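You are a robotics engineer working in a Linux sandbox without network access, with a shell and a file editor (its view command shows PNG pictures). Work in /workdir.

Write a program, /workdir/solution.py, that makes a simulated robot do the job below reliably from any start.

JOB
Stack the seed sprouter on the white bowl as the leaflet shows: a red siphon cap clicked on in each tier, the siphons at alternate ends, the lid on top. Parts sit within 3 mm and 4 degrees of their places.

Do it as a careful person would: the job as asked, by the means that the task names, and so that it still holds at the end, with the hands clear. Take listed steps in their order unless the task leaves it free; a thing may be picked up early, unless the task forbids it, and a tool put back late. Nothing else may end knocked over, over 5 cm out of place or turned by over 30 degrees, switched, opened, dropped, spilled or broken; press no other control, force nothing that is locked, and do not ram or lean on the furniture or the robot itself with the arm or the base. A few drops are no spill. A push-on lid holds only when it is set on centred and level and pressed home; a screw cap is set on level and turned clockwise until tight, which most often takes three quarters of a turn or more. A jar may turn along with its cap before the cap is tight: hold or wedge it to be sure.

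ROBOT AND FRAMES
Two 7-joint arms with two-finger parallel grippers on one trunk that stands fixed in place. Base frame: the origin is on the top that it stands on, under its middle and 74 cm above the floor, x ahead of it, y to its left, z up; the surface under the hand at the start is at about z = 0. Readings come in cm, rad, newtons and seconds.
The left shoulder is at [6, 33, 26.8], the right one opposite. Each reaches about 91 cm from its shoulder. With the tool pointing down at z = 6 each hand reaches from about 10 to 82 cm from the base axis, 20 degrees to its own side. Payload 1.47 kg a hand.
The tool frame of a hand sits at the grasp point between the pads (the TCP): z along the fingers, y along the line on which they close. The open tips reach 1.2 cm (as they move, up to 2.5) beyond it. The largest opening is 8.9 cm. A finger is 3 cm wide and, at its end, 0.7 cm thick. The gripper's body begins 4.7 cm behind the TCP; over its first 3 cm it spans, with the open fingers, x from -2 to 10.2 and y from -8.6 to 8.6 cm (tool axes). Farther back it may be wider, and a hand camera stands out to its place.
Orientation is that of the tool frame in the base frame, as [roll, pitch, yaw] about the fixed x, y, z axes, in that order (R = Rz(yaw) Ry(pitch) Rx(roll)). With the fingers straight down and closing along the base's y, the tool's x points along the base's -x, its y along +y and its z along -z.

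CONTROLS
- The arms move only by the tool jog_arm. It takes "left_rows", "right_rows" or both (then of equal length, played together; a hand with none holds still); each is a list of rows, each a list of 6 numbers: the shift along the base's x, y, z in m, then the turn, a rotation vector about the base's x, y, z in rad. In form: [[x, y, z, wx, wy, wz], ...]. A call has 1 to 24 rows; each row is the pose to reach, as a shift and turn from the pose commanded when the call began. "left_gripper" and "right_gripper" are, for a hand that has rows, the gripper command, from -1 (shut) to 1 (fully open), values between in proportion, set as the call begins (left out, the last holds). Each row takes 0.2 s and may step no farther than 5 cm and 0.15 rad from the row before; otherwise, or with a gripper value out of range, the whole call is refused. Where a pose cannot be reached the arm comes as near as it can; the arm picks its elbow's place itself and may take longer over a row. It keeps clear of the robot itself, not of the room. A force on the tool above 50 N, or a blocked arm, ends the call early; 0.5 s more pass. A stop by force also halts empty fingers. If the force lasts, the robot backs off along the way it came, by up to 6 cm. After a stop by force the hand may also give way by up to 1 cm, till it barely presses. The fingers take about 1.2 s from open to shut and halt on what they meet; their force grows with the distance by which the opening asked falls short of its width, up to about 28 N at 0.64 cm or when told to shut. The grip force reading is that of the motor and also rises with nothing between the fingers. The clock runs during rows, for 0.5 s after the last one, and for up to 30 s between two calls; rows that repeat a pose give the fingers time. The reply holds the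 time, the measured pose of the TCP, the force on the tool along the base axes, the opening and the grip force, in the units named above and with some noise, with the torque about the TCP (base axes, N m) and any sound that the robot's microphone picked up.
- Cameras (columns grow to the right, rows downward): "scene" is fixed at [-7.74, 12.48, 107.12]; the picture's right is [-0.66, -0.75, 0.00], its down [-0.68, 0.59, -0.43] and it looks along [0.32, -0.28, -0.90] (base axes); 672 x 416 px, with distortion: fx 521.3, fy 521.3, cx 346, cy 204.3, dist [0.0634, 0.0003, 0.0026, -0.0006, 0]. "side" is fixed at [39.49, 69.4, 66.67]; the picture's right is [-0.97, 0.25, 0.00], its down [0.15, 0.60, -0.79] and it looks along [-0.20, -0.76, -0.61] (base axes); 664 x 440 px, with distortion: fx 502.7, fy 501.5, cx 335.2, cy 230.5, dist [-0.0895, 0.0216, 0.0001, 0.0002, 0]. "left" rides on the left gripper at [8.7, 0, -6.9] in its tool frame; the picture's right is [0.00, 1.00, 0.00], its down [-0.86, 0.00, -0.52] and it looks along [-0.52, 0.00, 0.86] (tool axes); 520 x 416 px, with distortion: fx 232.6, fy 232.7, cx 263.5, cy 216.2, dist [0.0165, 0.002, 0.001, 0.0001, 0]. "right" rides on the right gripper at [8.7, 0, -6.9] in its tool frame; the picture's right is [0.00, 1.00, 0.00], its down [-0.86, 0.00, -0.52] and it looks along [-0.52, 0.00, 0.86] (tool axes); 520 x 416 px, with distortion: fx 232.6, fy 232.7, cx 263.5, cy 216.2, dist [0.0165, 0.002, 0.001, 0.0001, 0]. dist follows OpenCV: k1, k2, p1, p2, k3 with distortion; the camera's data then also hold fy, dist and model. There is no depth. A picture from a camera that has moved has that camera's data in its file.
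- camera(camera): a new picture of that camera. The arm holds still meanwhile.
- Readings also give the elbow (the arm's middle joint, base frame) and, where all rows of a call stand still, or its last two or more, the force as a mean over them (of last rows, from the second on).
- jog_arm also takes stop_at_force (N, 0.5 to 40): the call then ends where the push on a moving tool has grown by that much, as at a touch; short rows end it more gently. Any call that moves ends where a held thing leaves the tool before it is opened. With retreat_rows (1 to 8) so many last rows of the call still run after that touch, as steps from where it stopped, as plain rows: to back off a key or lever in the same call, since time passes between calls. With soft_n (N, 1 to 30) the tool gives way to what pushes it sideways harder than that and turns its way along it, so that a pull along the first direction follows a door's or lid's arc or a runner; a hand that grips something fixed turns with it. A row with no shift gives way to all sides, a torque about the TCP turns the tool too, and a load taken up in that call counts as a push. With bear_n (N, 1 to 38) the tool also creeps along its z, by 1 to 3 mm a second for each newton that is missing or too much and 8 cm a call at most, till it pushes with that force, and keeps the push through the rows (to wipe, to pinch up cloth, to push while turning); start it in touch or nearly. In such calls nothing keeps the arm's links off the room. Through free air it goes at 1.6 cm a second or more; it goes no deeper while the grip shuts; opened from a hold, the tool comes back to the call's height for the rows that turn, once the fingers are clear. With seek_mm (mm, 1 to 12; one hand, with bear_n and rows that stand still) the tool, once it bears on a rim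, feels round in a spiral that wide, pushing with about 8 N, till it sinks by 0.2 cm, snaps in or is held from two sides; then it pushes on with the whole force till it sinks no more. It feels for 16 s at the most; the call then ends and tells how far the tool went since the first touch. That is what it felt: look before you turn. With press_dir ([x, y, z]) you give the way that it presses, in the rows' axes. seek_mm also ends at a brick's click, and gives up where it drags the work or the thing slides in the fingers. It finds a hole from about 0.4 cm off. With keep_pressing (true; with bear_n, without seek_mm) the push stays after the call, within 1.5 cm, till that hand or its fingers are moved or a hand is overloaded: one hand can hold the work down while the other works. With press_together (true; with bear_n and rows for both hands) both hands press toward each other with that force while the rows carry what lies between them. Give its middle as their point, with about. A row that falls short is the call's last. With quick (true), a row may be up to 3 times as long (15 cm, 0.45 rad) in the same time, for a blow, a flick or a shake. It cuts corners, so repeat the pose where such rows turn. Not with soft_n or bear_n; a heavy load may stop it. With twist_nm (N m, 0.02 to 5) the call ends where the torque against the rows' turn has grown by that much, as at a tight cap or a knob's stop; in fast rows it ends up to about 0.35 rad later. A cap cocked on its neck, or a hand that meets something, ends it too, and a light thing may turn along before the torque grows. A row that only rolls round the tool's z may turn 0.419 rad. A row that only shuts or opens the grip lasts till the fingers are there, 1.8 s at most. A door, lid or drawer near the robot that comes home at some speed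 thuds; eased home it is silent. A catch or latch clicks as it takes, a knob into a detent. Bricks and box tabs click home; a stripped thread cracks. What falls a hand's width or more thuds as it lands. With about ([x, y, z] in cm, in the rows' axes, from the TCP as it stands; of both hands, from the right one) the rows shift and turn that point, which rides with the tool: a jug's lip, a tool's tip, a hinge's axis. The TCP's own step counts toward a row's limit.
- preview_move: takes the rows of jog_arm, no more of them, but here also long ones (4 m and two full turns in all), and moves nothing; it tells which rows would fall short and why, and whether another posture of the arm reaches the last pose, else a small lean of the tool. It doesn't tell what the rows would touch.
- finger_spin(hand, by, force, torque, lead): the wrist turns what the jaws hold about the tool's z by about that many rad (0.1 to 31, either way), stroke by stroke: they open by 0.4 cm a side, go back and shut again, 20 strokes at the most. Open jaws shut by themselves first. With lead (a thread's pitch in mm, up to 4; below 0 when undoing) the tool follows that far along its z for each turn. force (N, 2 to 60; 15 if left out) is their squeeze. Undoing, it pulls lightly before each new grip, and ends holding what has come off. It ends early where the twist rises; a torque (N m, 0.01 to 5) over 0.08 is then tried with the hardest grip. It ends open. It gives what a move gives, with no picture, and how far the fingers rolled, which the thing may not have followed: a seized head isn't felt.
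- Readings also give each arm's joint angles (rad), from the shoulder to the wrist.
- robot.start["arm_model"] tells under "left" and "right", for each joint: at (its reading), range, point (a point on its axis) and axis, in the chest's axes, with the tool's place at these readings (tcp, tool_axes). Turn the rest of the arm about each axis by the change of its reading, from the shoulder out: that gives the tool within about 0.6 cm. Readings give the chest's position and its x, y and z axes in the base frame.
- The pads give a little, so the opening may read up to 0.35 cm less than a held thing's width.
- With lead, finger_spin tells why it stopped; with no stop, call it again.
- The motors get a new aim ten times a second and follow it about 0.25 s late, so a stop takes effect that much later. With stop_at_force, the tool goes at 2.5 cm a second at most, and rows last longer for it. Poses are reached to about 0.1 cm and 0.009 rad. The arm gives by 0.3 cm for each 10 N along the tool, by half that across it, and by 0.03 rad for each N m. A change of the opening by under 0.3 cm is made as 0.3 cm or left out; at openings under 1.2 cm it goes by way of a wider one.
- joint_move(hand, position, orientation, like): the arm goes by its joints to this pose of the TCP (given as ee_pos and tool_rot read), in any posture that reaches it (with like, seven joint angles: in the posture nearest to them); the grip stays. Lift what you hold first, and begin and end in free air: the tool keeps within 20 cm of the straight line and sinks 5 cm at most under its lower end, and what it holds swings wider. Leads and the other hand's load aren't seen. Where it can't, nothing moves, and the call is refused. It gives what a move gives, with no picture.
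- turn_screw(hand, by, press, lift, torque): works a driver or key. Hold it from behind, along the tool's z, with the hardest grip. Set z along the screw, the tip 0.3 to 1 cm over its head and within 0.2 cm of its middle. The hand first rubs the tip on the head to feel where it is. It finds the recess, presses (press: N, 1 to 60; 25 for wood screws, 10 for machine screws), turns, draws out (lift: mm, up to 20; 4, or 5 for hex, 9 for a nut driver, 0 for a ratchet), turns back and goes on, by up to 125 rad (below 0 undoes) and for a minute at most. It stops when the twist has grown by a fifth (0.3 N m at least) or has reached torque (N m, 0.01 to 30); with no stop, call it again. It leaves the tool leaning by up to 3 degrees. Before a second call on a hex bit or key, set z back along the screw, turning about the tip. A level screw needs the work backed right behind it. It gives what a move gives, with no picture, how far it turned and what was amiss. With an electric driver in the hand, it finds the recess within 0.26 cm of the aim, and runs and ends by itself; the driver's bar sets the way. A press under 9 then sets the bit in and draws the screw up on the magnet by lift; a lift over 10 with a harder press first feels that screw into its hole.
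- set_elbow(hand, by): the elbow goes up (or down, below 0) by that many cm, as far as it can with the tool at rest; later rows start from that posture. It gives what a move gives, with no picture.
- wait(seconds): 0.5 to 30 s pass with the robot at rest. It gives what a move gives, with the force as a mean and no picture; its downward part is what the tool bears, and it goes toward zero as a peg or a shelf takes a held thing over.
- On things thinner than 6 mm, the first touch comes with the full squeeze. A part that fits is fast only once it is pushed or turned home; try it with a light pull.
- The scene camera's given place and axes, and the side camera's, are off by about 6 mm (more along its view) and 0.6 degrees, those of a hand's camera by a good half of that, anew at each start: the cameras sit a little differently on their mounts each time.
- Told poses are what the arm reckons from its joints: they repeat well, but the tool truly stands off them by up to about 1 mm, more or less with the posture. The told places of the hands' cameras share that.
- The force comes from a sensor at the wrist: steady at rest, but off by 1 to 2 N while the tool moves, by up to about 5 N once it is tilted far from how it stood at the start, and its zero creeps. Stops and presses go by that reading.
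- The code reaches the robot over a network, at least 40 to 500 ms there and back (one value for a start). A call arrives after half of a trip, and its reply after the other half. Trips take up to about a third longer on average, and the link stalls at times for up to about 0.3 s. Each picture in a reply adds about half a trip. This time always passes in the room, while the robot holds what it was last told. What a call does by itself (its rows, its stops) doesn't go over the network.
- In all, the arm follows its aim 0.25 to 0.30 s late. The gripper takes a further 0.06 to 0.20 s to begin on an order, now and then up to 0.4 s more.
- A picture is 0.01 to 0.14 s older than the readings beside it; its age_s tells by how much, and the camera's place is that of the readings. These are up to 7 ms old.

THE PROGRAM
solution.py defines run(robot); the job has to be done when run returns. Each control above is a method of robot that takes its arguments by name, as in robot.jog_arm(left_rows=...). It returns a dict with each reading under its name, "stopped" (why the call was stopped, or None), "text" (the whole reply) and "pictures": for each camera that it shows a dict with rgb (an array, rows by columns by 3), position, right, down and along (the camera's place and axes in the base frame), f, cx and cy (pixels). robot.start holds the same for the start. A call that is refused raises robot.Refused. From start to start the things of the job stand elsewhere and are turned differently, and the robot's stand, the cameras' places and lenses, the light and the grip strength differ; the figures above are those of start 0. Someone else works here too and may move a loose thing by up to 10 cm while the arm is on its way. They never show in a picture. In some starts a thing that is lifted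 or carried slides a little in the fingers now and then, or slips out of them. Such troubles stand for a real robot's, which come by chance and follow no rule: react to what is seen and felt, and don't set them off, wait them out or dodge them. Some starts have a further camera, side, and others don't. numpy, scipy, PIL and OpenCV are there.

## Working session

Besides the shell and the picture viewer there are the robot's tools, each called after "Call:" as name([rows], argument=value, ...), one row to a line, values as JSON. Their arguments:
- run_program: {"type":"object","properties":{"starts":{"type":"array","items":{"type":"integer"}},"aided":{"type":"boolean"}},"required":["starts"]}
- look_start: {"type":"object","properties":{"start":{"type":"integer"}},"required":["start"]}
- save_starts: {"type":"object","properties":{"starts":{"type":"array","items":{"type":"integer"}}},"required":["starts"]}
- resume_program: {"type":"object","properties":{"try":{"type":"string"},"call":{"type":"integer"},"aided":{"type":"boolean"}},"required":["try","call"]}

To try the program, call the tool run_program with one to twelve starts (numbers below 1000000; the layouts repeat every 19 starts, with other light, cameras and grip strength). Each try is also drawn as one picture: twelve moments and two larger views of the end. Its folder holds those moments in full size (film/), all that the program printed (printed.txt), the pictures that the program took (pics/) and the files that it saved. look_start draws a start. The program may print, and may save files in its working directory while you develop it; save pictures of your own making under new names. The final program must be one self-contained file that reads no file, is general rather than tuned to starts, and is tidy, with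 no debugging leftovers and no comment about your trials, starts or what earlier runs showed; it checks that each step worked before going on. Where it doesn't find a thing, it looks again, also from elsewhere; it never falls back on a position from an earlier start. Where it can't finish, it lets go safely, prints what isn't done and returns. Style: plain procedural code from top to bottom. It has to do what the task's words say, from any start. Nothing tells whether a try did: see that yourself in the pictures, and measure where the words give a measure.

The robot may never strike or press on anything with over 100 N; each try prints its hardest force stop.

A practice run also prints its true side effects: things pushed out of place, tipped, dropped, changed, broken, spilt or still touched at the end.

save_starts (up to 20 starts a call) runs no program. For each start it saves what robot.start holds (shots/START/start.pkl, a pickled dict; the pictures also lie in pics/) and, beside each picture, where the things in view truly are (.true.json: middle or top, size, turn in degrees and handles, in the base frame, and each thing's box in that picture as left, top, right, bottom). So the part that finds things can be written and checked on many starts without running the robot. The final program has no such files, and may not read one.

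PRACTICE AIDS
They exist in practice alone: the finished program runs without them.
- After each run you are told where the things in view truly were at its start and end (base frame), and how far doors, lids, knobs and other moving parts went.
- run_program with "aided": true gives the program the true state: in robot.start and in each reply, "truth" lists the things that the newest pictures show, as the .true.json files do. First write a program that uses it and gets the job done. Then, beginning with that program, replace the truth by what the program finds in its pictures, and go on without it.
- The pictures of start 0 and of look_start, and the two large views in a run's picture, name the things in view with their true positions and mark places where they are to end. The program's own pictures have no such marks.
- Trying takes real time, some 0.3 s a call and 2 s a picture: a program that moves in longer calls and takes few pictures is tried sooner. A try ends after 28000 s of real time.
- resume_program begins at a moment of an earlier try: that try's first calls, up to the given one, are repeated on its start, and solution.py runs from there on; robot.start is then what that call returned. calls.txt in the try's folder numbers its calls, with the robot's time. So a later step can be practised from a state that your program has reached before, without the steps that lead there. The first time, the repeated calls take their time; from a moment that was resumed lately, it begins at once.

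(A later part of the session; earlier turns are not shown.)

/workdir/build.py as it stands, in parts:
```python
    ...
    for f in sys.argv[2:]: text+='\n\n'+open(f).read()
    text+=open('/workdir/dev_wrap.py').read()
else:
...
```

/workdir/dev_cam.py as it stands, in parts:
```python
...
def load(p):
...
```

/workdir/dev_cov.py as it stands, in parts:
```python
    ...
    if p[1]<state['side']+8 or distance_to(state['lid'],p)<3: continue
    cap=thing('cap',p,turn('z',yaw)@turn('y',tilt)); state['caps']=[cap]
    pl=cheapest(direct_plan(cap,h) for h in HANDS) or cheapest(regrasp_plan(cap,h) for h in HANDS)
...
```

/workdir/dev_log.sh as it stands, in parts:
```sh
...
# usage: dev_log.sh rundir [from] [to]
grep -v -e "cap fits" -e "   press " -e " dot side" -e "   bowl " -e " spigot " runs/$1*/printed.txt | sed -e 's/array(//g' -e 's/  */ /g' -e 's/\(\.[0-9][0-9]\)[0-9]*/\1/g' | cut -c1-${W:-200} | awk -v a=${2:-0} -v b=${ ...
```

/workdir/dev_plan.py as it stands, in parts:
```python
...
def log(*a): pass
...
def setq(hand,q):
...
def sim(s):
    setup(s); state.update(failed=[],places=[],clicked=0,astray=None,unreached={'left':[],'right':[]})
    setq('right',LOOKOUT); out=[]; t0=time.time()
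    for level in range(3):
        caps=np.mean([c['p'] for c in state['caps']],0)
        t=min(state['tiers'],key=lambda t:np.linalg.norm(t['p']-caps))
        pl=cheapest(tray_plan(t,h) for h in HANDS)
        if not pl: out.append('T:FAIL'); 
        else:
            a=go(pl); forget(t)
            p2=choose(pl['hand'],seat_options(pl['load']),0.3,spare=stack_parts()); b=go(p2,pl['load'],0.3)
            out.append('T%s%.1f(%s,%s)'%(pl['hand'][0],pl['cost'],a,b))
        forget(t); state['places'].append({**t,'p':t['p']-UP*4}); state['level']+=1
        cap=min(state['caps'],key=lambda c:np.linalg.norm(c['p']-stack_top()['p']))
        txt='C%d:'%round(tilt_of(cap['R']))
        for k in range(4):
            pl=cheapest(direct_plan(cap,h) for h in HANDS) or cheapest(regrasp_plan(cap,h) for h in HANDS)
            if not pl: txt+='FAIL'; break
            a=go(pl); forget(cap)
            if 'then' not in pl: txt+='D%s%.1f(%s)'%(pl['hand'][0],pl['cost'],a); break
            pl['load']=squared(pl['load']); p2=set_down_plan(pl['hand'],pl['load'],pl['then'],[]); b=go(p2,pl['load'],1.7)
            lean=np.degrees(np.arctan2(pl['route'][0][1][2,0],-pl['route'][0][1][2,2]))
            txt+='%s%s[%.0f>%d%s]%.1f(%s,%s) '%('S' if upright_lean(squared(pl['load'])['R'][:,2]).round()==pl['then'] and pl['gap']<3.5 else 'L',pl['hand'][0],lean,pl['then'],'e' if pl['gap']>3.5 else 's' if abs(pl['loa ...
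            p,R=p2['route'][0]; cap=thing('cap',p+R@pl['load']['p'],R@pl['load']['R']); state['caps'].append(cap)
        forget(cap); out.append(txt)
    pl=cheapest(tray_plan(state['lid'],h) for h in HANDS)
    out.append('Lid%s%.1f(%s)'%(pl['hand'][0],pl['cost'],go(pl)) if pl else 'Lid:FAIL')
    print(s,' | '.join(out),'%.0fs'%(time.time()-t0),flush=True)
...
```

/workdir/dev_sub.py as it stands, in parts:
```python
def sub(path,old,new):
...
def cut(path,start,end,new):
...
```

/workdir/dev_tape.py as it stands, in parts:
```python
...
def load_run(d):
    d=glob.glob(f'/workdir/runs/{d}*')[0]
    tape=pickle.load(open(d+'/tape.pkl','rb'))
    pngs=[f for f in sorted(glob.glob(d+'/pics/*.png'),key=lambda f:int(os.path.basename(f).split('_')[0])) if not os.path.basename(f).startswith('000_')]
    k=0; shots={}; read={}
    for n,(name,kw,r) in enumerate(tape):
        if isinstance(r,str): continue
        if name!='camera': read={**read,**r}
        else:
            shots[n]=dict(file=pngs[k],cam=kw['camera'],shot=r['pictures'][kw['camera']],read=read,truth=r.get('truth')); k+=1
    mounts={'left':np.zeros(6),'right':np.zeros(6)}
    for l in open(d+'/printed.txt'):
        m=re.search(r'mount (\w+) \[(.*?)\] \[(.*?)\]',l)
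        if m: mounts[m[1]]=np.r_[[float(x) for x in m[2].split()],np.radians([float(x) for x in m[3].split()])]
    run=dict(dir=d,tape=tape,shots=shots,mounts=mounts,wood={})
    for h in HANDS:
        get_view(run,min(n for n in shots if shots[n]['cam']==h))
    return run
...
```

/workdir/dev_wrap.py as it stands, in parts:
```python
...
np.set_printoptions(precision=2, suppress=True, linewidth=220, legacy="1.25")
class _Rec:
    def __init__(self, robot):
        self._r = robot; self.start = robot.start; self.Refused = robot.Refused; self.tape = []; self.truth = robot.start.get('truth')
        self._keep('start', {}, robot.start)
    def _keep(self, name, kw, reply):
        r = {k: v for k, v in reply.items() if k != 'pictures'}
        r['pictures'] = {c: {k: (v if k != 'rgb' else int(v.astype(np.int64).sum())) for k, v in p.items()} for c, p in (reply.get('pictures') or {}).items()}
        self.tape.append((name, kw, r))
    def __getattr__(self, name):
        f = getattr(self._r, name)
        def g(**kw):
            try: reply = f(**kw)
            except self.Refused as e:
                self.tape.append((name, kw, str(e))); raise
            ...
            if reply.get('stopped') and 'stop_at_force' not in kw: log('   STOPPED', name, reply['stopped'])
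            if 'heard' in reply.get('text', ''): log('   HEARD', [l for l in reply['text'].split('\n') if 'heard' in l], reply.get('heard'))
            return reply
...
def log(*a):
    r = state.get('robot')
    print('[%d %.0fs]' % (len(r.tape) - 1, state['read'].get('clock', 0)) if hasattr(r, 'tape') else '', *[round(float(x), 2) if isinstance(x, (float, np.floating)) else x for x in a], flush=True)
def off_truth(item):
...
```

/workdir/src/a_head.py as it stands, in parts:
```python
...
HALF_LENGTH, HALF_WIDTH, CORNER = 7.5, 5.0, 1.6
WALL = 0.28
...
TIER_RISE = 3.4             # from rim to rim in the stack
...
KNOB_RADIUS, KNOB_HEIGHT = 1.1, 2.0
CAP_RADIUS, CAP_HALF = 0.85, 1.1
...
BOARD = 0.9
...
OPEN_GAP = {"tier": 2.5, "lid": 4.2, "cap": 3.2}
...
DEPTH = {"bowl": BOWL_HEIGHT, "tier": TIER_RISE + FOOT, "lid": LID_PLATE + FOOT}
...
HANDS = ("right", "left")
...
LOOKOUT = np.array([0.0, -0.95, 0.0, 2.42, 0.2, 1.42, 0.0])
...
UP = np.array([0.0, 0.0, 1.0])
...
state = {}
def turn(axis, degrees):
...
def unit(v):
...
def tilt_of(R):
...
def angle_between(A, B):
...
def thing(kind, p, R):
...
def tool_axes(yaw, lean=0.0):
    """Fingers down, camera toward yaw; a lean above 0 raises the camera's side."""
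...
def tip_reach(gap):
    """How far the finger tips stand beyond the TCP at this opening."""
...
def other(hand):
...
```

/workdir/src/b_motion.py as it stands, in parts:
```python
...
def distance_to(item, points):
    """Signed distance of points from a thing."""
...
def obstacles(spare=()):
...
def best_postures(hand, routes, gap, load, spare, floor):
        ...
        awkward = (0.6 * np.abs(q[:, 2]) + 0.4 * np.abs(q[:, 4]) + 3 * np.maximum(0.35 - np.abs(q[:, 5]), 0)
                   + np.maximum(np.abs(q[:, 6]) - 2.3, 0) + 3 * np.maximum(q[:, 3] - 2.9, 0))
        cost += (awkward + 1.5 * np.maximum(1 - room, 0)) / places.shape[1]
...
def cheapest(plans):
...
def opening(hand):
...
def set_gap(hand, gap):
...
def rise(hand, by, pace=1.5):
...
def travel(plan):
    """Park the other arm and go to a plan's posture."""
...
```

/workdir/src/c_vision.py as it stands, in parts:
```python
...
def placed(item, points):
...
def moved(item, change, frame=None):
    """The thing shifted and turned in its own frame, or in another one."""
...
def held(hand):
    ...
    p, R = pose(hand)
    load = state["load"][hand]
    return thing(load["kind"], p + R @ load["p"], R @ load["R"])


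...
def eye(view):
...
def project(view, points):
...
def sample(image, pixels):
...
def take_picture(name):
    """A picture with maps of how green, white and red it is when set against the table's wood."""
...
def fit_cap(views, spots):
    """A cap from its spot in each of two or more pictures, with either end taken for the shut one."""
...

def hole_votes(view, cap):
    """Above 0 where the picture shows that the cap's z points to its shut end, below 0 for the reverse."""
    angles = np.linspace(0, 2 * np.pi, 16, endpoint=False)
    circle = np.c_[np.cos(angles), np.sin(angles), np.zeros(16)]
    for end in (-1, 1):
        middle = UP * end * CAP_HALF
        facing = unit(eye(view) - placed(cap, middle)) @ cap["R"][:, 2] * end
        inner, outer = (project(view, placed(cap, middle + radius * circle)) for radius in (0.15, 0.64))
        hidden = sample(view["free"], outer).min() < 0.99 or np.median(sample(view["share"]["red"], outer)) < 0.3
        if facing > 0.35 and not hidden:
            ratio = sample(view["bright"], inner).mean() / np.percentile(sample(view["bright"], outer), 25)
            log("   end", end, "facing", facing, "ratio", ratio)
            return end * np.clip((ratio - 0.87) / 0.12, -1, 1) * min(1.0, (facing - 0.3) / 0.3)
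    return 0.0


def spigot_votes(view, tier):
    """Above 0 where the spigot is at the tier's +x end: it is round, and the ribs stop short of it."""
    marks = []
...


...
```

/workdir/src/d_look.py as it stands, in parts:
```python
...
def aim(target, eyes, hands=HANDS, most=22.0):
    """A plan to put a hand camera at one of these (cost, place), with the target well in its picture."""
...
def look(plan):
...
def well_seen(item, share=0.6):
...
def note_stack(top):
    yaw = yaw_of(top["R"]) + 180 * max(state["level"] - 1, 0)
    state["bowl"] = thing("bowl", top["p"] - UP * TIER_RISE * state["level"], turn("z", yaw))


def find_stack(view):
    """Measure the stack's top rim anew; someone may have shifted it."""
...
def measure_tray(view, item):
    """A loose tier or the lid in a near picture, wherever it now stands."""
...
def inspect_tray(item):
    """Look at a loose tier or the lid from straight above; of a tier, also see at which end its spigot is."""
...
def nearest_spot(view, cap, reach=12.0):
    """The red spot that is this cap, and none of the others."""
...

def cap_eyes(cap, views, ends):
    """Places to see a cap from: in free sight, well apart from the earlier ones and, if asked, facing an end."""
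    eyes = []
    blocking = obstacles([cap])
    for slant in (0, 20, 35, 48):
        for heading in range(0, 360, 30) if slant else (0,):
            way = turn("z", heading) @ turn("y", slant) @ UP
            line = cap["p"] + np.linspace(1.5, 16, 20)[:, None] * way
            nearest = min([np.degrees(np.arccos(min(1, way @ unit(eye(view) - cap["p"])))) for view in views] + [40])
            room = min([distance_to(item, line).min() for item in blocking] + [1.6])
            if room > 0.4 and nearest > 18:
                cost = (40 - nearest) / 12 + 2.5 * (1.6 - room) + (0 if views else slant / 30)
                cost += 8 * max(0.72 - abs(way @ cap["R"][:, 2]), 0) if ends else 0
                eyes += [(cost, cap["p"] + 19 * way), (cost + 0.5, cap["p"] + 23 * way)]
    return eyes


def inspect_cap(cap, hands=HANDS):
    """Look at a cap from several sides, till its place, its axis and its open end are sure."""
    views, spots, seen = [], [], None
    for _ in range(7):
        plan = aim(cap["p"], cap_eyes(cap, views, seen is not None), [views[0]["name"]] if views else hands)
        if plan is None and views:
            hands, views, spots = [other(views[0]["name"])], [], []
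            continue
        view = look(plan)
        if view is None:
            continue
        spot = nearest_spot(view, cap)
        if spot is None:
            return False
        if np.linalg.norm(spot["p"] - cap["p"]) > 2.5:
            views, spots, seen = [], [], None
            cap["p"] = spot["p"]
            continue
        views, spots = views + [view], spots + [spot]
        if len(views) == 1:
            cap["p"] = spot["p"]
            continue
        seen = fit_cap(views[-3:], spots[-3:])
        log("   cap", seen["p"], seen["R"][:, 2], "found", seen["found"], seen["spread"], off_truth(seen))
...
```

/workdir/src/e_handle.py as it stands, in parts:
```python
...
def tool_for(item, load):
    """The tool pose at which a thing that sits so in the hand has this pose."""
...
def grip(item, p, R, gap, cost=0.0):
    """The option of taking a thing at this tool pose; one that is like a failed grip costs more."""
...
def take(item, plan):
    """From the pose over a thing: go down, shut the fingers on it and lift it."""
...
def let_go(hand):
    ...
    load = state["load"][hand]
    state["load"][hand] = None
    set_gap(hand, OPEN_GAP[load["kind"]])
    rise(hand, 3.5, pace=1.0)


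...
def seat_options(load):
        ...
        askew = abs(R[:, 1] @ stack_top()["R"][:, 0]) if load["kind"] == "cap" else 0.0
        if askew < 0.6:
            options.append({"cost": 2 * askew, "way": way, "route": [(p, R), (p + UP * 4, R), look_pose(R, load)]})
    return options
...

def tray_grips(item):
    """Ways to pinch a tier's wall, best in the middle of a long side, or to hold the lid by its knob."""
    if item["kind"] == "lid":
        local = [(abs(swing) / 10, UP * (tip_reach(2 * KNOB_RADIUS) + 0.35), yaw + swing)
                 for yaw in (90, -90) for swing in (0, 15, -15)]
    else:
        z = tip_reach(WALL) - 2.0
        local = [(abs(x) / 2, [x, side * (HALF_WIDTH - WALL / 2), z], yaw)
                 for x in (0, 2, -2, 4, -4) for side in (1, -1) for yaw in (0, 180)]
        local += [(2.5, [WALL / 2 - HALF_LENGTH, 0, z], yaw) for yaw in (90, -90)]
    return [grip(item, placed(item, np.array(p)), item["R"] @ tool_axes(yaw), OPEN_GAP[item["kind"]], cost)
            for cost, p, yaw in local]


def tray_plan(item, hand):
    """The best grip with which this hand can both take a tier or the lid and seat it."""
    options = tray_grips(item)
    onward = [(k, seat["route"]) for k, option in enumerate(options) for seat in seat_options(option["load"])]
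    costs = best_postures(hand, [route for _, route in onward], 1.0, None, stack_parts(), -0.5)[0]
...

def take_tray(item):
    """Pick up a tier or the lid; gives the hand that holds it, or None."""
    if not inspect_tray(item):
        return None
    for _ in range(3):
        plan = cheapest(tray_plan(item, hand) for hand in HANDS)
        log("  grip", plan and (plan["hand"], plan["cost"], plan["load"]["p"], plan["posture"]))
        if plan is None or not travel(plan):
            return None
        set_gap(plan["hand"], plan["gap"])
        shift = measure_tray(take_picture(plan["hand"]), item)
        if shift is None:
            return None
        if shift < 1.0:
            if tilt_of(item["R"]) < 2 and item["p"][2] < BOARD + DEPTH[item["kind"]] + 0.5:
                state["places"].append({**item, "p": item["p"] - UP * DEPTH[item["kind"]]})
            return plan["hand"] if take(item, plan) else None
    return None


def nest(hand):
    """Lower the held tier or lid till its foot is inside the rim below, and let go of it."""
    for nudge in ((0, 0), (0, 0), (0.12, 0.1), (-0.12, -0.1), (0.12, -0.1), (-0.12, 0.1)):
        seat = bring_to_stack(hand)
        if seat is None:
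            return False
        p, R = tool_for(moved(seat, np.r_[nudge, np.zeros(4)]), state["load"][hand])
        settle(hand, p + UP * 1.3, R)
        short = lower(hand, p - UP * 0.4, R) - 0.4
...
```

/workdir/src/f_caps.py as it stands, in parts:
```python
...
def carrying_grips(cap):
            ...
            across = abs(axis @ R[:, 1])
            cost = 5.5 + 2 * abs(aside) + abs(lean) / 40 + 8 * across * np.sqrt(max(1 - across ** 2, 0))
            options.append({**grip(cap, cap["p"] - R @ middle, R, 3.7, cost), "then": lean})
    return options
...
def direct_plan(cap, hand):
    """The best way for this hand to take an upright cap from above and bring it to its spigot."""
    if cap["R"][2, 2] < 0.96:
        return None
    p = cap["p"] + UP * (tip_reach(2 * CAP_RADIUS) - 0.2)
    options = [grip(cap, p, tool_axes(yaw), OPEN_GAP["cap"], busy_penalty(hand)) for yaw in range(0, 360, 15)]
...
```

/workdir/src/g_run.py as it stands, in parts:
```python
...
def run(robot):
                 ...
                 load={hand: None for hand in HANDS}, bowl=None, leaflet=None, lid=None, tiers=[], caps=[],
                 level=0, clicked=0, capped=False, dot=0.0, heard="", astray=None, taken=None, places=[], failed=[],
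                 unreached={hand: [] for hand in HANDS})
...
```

View /tmp/a.png

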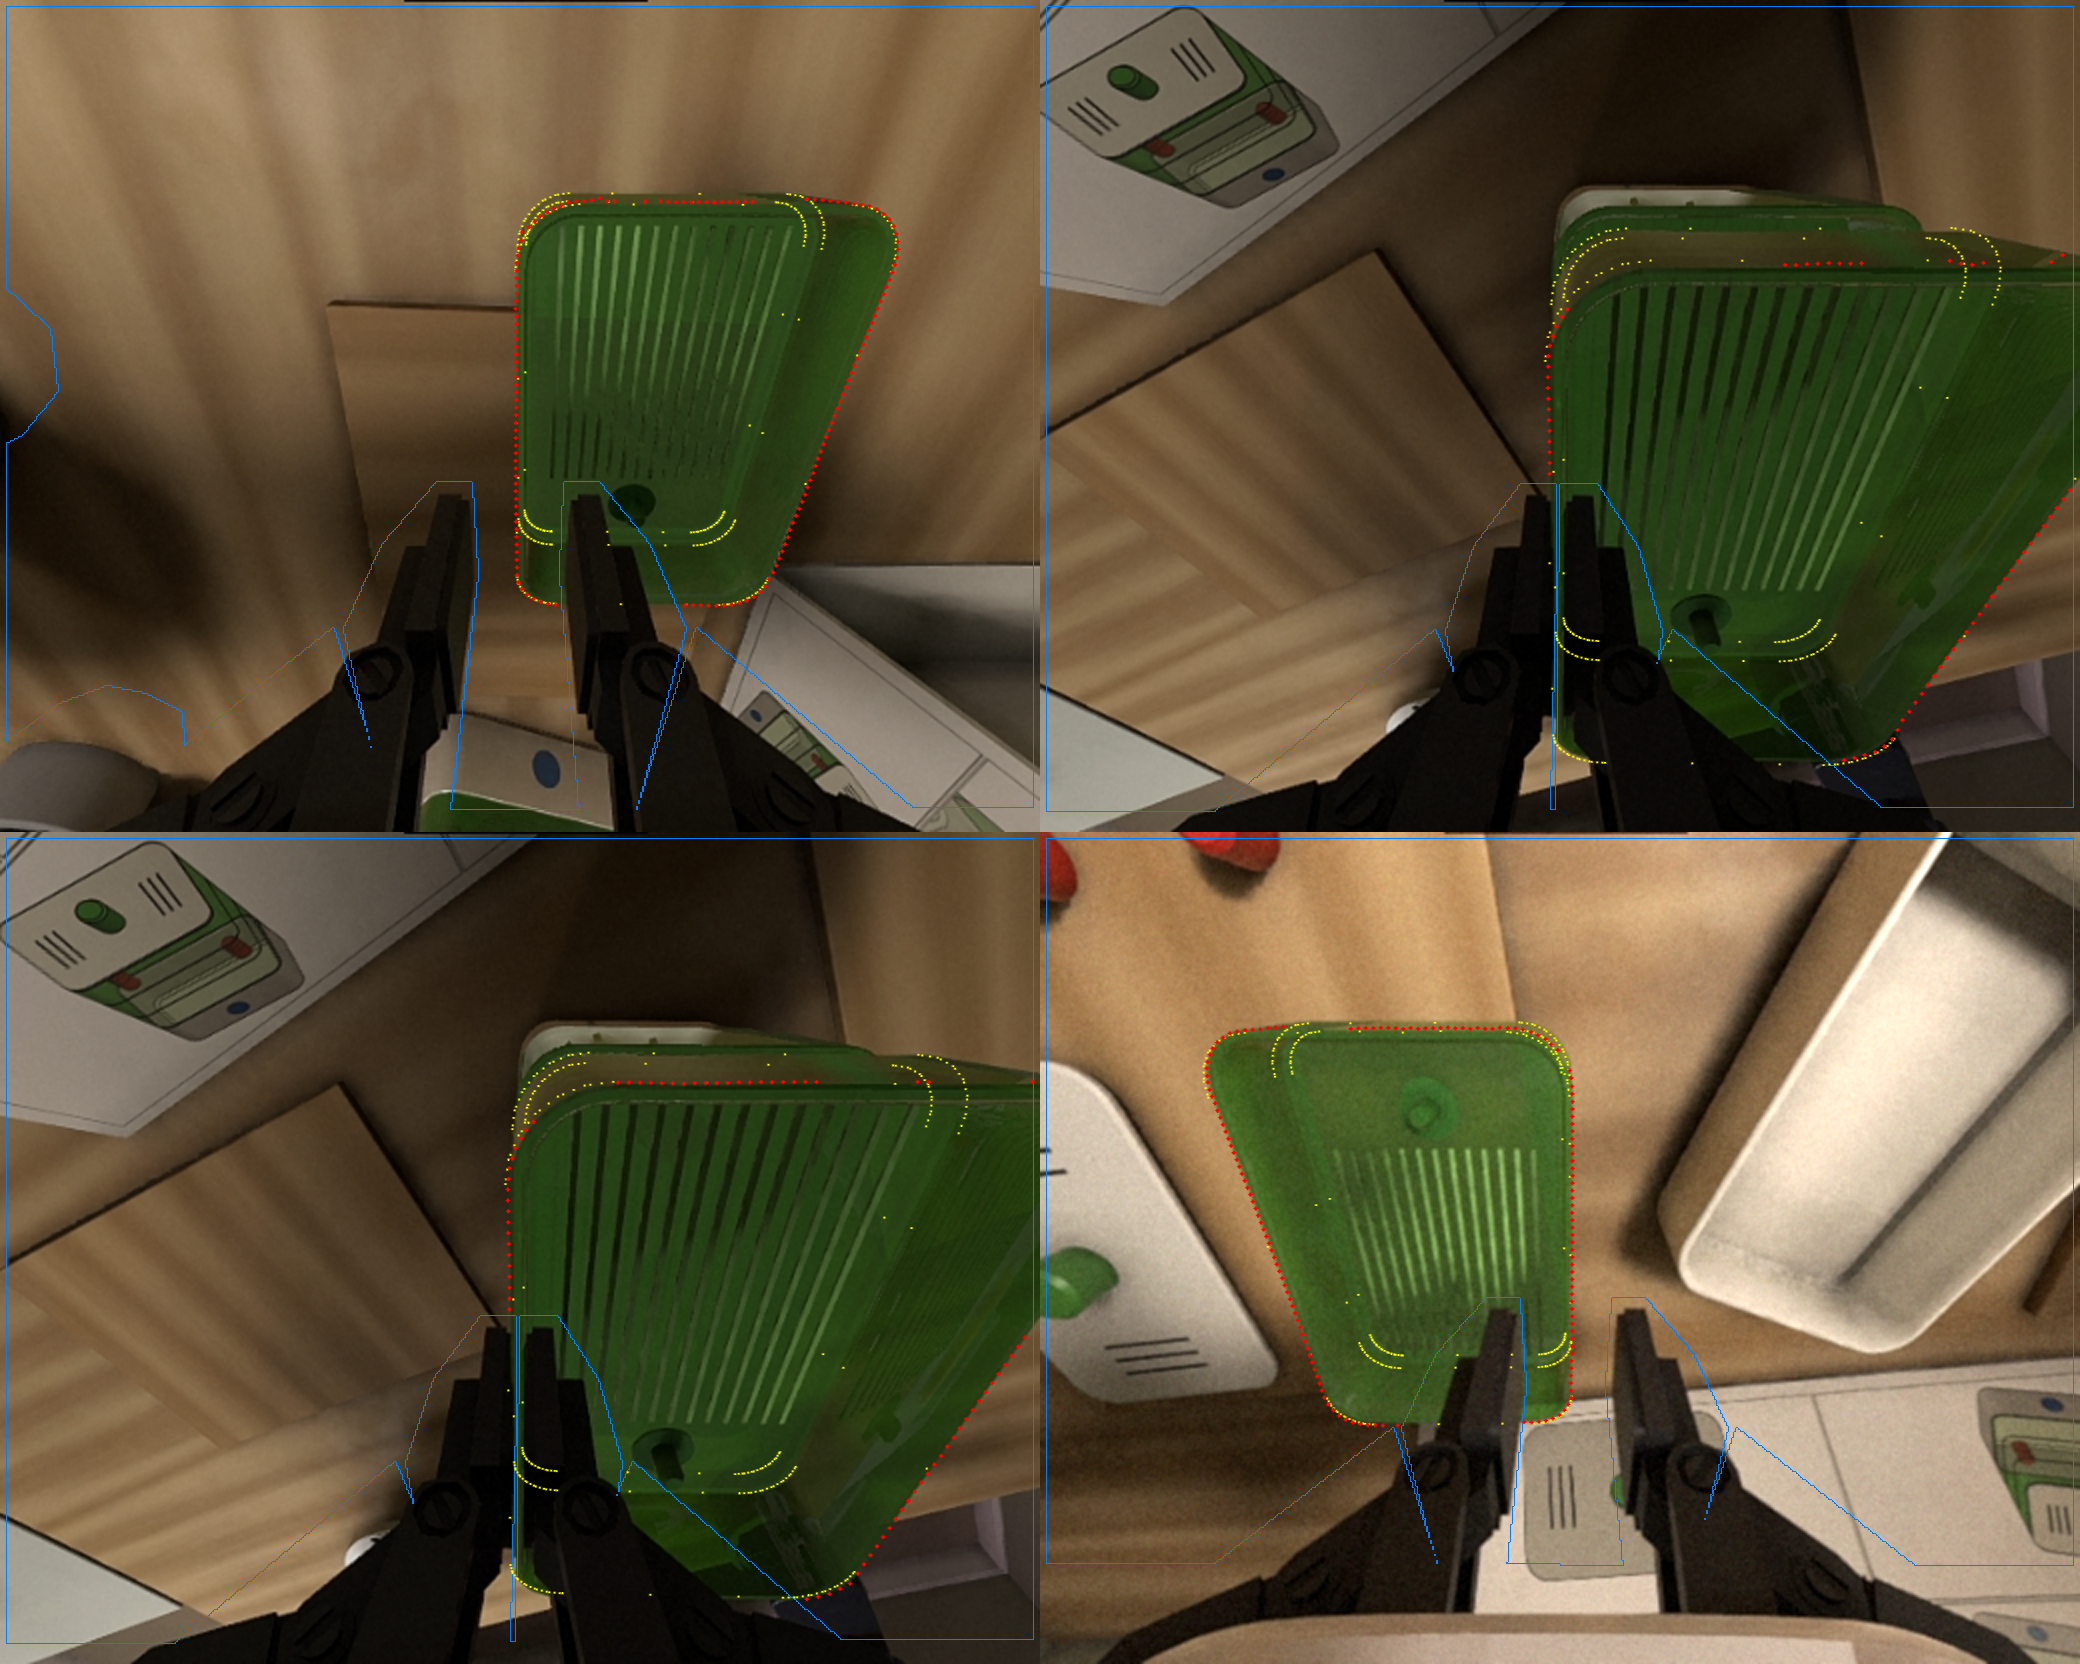

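```bash
cd /workdir && python - <<'E'
from dev_sub import *
import pickle,numpy as np
from scipy.spatial.transform import Rotation
t=pickle.load(open('runs/017_start12/tape.pkl','rb')); print('tool yaw at the release',np.degrees(t[234][2]['left_tool_rot'][2]))
# cap ends
cut('c_vision.py','def hole_votes(view, cap):','def spigot_votes','''def hole_votes(view, cap):
    """Above 0 where the picture shows that the cap's z points to its shut end, below 0 for the reverse.

    The open end has a hole that is darker than the wall on either side of it.
    """
    sight = unit(eye(view) - cap["p"]) @ cap["R"]
    end, across = np.sign(sight[2]), unit(np.cross(UP, sight) + [1e-3, 0, 0])
    a, b = np.meshgrid([-0.66, 0.66, -0.25, -0.12, 0, 0.12, 0.25], np.linspace(-0.3, 0.3, 7))
    pixels = project(view, placed(cap, UP * end * CAP_HALF + a[..., None] * across + b[..., None] * np.cross(UP, across)))
    if sample(view["free"], pixels).min() < 0.99 or sample(view["share"]["red"], pixels[:, :2]).mean(0).min() < 0.3:
        return 0.0
    bright = sample(view["bright"], pixels)
    ratio = np.percentile(bright[:, 2:], 20) / bright[:, :2].mean(0).min()
    log("   end", end, "facing", abs(sight[2]), "ratio", ratio) if abs(sight[2]) > 0.33 else None
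    return end * np.clip((ratio - 0.87) / 0.12, -1, 1) * np.clip((abs(sight[2]) - 0.33) / 0.22, 0, 1)


''')
cut('d_look.py','def cap_eyes(cap, views, ends):','','''def cap_eyes(cap, views, ends):
    """Places to see a cap from: in free sight, well apart from the earlier ones and, if asked, facing an end."""
    eyes = []
    blocking = obstacles([cap])
    for slant in (0, 20, 35, 48):
        for heading in range(0, 360, 30) if slant else (0,):
            way = turn("z", heading) @ turn("y", slant) @ UP
            line = cap["p"] + np.linspace(1.5, 16, 20)[:, None] * way
            nearest = min([np.degrees(np.arccos(min(1, way @ unit(eye(view) - cap["p"])))) for view in views] + [40])
            room = min([distance_to(item, line).min() for item in blocking] + [1.6])
            facing = abs(way @ cap["R"][:, 2]) if ends else 1.0
            if room > 0.4 and nearest > 18 and facing > 0.45:
                cost = (40 - nearest) / 12 + 2.5 * (1.6 - room) + (0 if views else slant / 30) + 8 * max(0.72 - facing, 0)
                eyes += [(cost, cap["p"] + 19 * way), (cost + 0.5, cap["p"] + 23 * way)]
    return eyes


def inspect_cap(cap, hands=HANDS):
    """Look at a cap from several sides till its place and axis are known; also try to see which end is open."""
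    views, spots, known = [], [], False
    for _ in range(7):
        plan = aim(cap["p"], cap_eyes(cap, views, known), [views[0]["name"]] if views else hands)
        if known and (plan is None or plan["cost"] > 6 or len(views) > 3):
            break
        if plan is None and views:
            hands, views, spots = [other(views[0]["name"])], [], []
            continue
        view = look(plan)
        if view is None:
            continue
        spot = nearest_spot(view, cap)
        if spot is None:
            return False
        if np.linalg.norm(spot["p"] - cap["p"]) > 2.5:
            views, spots, known = [], [], False
            cap["p"] = spot["p"]
            continue
        views, spots = views + [view], spots + [spot]
        if len(views) == 1:
            cap["p"] = spot["p"]
            continue
        seen = fit_cap(views[-3:], spots[-3:])
        log("   cap", seen["p"], seen["R"][:, 2], "found", seen["found"], seen["spread"], off_truth(seen))
        known = well_seen(seen, 0.7) and seen["p"][2] > 0.3
        if not known:
            views, spots = views[-1:], spots[-1:]
            continue
        votes = sum(hole_votes(view, seen) for view in views)
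        cap.update(p=seen["p"], R=seen["R"] @ turn("x", 0 if votes >= 0 else 180), sure=abs(votes) >= 0.8)
        if cap["sure"]:
            break
    return known
''')
sub('f_caps.py','''    if cap["R"][2, 2] < 0.96:
        return None
    p = cap''','''    if cap["R"][2, 2] < 0.96 or not cap["sure"]:
        return None
    p = cap''')
sub('f_caps.py','''            cost = 5.5 + 2 * abs(aside) + abs(lean) / 40 + 8 * across * np.sqrt(max(1 - across ** 2, 0))
''','''            cost = 2 * abs(aside) + abs(lean) / 40 + 8 * across * np.sqrt(max(1 - across ** 2, 0))
            cost += 12.0 if axis[2] < -0.7 else 5.5
''')
# fingers square in the tier
sub('e_handle.py','''        if askew < 0.6:
            options.append({"cost": 2 * askew,''','''        if askew < 0.3:
            options.append({"cost": 4 * askew,''')
sub('e_handle.py','''    set_gap(hand, OPEN_GAP[load["kind"]])
    rise(hand, 3.5, pace=1.0)''','''    set_gap(hand, max(opening(hand) + 1.0, OPEN_GAP["tier"]))
    rise(hand, 3.5, pace=1.0)''')
sub('e_handle.py','''    load = state["load"][hand]
    state["load"][hand] = None
    set_gap''','''    state["load"][hand] = None
    set_gap''')
# tier grips
cut('e_handle.py','def tray_grips(item):','def tray_plan','''def tray_grips(item):
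    """Ways to hold the lid by its knob, or to pinch a tier's wall.

    Best is a long side, 2 cm behind its middle: then the camera looks down inside the front wall and sees a clean rim.
    """
    if item["kind"] == "lid":
        local = [(abs(swing) / 10, UP * (tip_reach(2 * KNOB_RADIUS) + 0.35), yaw + swing)
                 for yaw in (90, -90) for swing in (0, 15, -15)]
    else:
        z = tip_reach(WALL) - 2.0
        local = [(cost, [-ahead * way, side * (HALF_WIDTH - WALL / 2), z], 90 - 90 * way)
                 for ahead, cost in ((2, 0), (4, 1.5), (0, 2), (-2, 2), (-4, 3)) for side in (1, -1) for way in (1, -1)]
        local += [(3.5, [WALL / 2 - HALF_LENGTH, 0, z], yaw) for yaw in (90, -90)]
    return [grip(item, placed(item, np.array(p)), item["R"] @ tool_axes(yaw), OPEN_GAP[item["kind"]], cost)
            for cost, p, yaw in local]


''')
cut('e_handle.py','def take_tray(item):','def nest(hand):','''def take_tray(item):
    """Pick up a tier or the lid, unless it has been moved since it was inspected; gives the hand that holds it."""
    for _ in range(3):
        plan = cheapest(tray_plan(item, hand) for hand in HANDS) if inspect_tray(item) else None
        log("  grip", plan and (plan["hand"], plan["cost"], plan["load"]["p"], plan["posture"]))
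        if plan is None or not travel(plan):
            break
        set_gap(plan["hand"], plan["gap"])
        before = dict(item)
        shift = measure_tray(take_picture(plan["hand"]), item)
        if shift is not None and shift < 0.5 and angle_between(item["R"], before["R"]) < 4:
            item.update(before)
            if tilt_of(item["R"]) < 2 and item["p"][2] < BOARD + DEPTH[item["kind"]] + 0.5:
                state["places"].append({**item, "p": item["p"] - UP * DEPTH[item["kind"]]})
            return plan["hand"] if take(item, plan) else None
    return None


''')
# keep the stack plumb
sub('d_look.py','''    state["bowl"] = thing("bowl", top["p"] - UP * TIER_RISE * state["level"], turn("z", yaw))
''','''    state["bowl"] = thing("bowl", top["p"] - UP * TIER_RISE * state["level"], turn("z", yaw))
    if state["level"] == 0 or np.linalg.norm(top["p"][:2] - state["plumb"]) > 0.5:
        state["plumb"] = top["p"][:2]
''')
sub('e_handle.py','''    """Lower the held tier or lid till its foot is inside the rim below, and let go of it."""''',
'''    """Lower the held tier or lid till its foot is inside the rim below, and let go of it.

    The foot has a little play, which is used to keep the stack plumb over the bowl.
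    """''')
sub('e_handle.py','''        p, R = tool_for(moved(seat, np.r_[nudge, np.zeros(4)]), state["load"][hand])
''','''        seat["p"][:2] += np.clip(0.6 * (state["plumb"] - seat["p"][:2]), -0.06, 0.06)
        p, R = tool_for(moved(seat, np.r_[nudge, np.zeros(4)]), state["load"][hand])
''')
sub('g_run.py','capped=False, dot=0.0,','capped=False, plumb=None, dot=0.0,')
sub('b_motion.py','''                   + np.maximum(np.abs(q[:, 6]) - 2.3, 0) + 3 * np.maximum(q[:, 3] - 2.9, 0))''',
'''                   + np.maximum(np.abs(q) - [1.6, 9, 9, 2.9, 9, 9, 2.3], 0) @ [4, 0, 0, 3, 0, 0, 1])''')
s=open('dev_wrap.py').read()
s=s.replace("for x in a], flush=True)","for x in a], flush=True, file=_LOG)").replace("class _Rec:","_LOG = open('log.txt', 'w')\nclass _Rec:")
s=s.replace("""            if 'heard' in reply.get('text', ''):""","""            for l in reply.get('text', '').split('\\n'):
                if 'leant' in l: log('   LEANT', l); print('LEANT', len(self.tape) - 1, l)
            if 'heard' in reply.get('text', ''):""")
open('dev_wrap.py','w').write(s)
s=open('dev_plan.py').read().replace("setq('right',LOOKOUT); out=[]","[c.update(sure=True) for c in state['caps']]; setq('right',LOOKOUT); out=[]").replace("R@pl['load']['R']); state","R@pl['load']['R']); cap['sure']=True; state")
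open('dev_plan.py','w').write(s)
s=open('dev_cov.py').read().replace("state['caps']=[cap]","state['caps']=[cap]; cap['sure']=True"); open('dev_cov.py','w').write(s)
E
sed -i 's#runs/$1\*/printed.txt#$(ls runs/$1*/log.txt runs/$1*/printed.txt 2>/dev/null | head -1)#' dev_log.sh
sed -i "s#'/printed.txt'#'/'+logname(d if 'd' in dir() else run['dir'])#g" dev_tape.py && sed -i "2a def logname(d): return 'log.txt' if os.path.exists(d+'/log.txt') else 'printed.txt'" dev_tape.py
(python dev_plan.py 0 1 2 3 4 5 6 7 8 9 > /tmp/p1 2>&1 &  python dev_plan.py 10 11 12 13 14 15 16 17 18 > /tmp/p2 2>&1; wait); cat /tmp/p1 /tmp/p2
```

```text
tool yaw at the release -22.40264978961519
0 Tl1.1(3,1) | C0:Sl[-30>-30]1.8(1,1) Dl0.3(1) | Tl0.5(1,2) | C90:Sl[50>-40]2.6(1,3) Dl0.5(1) | Tl0.4(1,2) | C90:Ll[-30>-30e]7.9(1,4) Sl[60>-30]2.0(3,2) Dl0.5(1) | Lidr1.0(2) 3s
1 Tr0.7(1,1) | C90:Lr[0>0]4.8(1,1) Sr[-30>60]3.2(2,2) Dr0.7(3) | Tr0.9(1,1) | C0:Dl1.2(1) | Tl0.6(1,2) | C90:Sl[50>-40]2.2(1,4) Dl0.5(1) | Lidr1.1(1) 3s
2 Tr0.2(1,1) | C90:Sr[-40>50]2.5(2,2) Dr0.6(3) | Tr0.4(1,2) | C90:Lr[-15>-15]5.1(1,3) Sl[-30>60]2.6(1,2) Dl0.5(3) | Tl0.2(1,1) | C180:Ll[-30>60]7.1(2,3) Sl[-30>60]2.3(3,3) Dl1.0(3) | Lidr1.0(1) 4s
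3 Tr0.9(1,1) | C90:Ll[0>0]5.6(1,1) Sl[50>-40]3.4(3,2) Dl0.4(2) | Tl0.5(1,1) | C0:Dl0.3(1) | Tl0.3(2,1) | C90:Sl[-30>60]2.4(2,5) Dl0.5(3) | Lidr1.0(1) 3s
4 Tr0.3(1,1) | C90:Sl[-30>60]2.4(1,2) Dl0.7(3) | Tl0.5(1,2) | C90:Sl[-30>60]1.9(1,3) Dl0.7(3) | Tl0.8(3,2) | C180:Ll[-30>60]6.5(1,3) Sl[-30>60]1.7(3,3) Dl1.2(3) | Lidl0.3(1) 3s
5 Tr0.4(1,1) | C0:Dr0.3(1) | Tr0.3(1,1) | C90:Sr[-40>50]2.9(3,3) Dr0.5(3) | Tl1.5(1,2) | C90:Sl[-30>60]2.1(2,3) Dl0.7(3) | Lidr0.9(1) 2s
6 Tr0.4(1,1) | C90:Sr[-30>60]2.2(2,3) Dr0.6(3) | Tr0.4(2,1) | C90:Sr[-30>60]2.0(2,3) Dr0.6(3) | Tr0.3(1,1) | C90:Sr[-30>60]2.2(1,3) Dr0.6(3) | Lidr0.5(1) 3s
7 Tr0.5(1,1) | C90:Lr[0>0]5.1(2,1) Sr[60>-30]2.6(3,3) Dr0.4(1) | Tr0.3(1,2) | C0:Dl1.3(1) | Tl0.6(2,1) | C90:Sl[-30>60]2.8(2,4) Dl0.8(3) | Lidr0.9(1) 3s
8 Tr0.4(2,1) | C90:Lr[0>0]5.3(1,1) Sr[-30>60]2.8(1,2) Dr0.5(3) | Tr0.5(1,1) | C0:Dl1.1(2) | Tl1.3(3,1) | C90:Sl[60>-30]3.6(2,3) Dl0.5(1) | Lidl0.4(1) 3s
9 Tr0.4(1,1) | C90:Sr[-40>50]2.6(2,3) Dr0.4(3) | Tr0.6(1,1) | C90:Sr[-30>60]2.2(3,3) Dr0.6(3) | Tr0.7(1,1) | C90:Lr[-30>-30]6.3(2,3) Sr[-30>60]2.3(3,3) Dr0.5(3) | Lidr0.5(2) 3s
10 Tr0.3(1,1) | C0:Dl1.3(2) | Tr1.1(2,1) | C90:Lr[-30>-30]5.9(2,1) Sr[-30>60]3.0(2,3) Dr0.6(3) | Tr0.7(1,1) | C90:Lr[-40>-40e]11.4(3,1) Sr[-30>60]3.3(2,3) Dr0.6(3) | Lidr0.5(1) 4s
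11 Tr0.5(2,1) | C90:Lr[0>0]4.2(1,1) Sr[-30>60]2.2(1,3) Dr0.6(3) | Tr0.8(1,1) | C0:Dl1.2(2) | Tl0.5(3,2) | C90:Lr[-30>-30]7.7(1,1) Sr[-30>60]2.3(2,2) Dr0.6(3) | Lidr0.6(1) 4s
12 Tr0.3(1,1) | C0:Dl1.1(1) | Tl0.4(1,2) | C0:Dl0.3(1) | Tl0.3(2,2) | C121:Ll[-15>-15e]7.0(1,1) Ll[-30>1]5.0(2,2) Sr[60>-30]3.5(1,3) Dr0.5(1) | Lidr0.3(3) 3s
13 Tr0.9(1,1) | C0:Dr0.7(1) | Tr0.7(1,1) | C90:Lr[0>0]4.9(1,2) Sr[-40>50]3.2(2,3) Dr0.7(3) | Tl1.1(1,1) | C90:Sl[-30>60]2.8(2,3) Dl0.6(3) | Lidl0.6(3) 3s
14 Tr0.4(1,1) | C90:Sr[-30>60]2.3(2,3) Dr0.8(3) | Tr0.4(1,1) | C0:Dl1.5(3) | Tl0.6(1,1) | C90:Sl[-30>60]2.2(1,3) Dl0.7(3) | Lidr1.0(1) 2s
15 Tr0.6(1,1) | C90:Sr[60>-30]2.1(3,3) Dr0.3(1) | Tr0.3(1,2) | C90:Lr[-15>-15]5.1(2,1) Sr[-30>60]2.9(2,2) Dr0.6(3) | Tl1.9(1,2) | C90:Ll[15>15]5.8(2,1) Sl[-30>60]2.3(2,6) Sl[-15>-15]1.1(3,1) Dr1.1(2) | Lidr0.4(3) 5s
16 Tr0.9(1,1) | C90:Lr[-15>-15]5.7(1,1) Sr[-40>50]2.6(1,3) Dr0.6(3) | Tr0.7(1,1) | C0:Dl1.3(1) | Tl0.4(2,3) | C90:Sr[-30>60]3.4(1,3) Dr0.6(3) | Lidr0.2(1) 3s
17 Tr0.8(1,1) | C90:Lr[0>0]4.5(1,1) Sr[-30>60]2.5(1,3) Dr0.7(3) | Tr0.5(1,2) | C0:Dl1.2(2) | Tl0.7(2,2) | C90:Ll[50>50]7.7(2,2) Sl[-30>60]2.3(3,3) Dl0.6(3) | Lidr1.0(1) 4s
18 Tr0.3(1,1) | C90:Sl[-30>60]4.4(1,4) Dl0.6(3) | Tr1.3(3,1) | C0:Dl2.1(2) | Tl0.9(1,1) | C90:Lr[-30>-30]7.0(1,1) Sr[60>-30]2.0(3,2) Dr0.3(1) | Lidr1.0(1) 3s
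```

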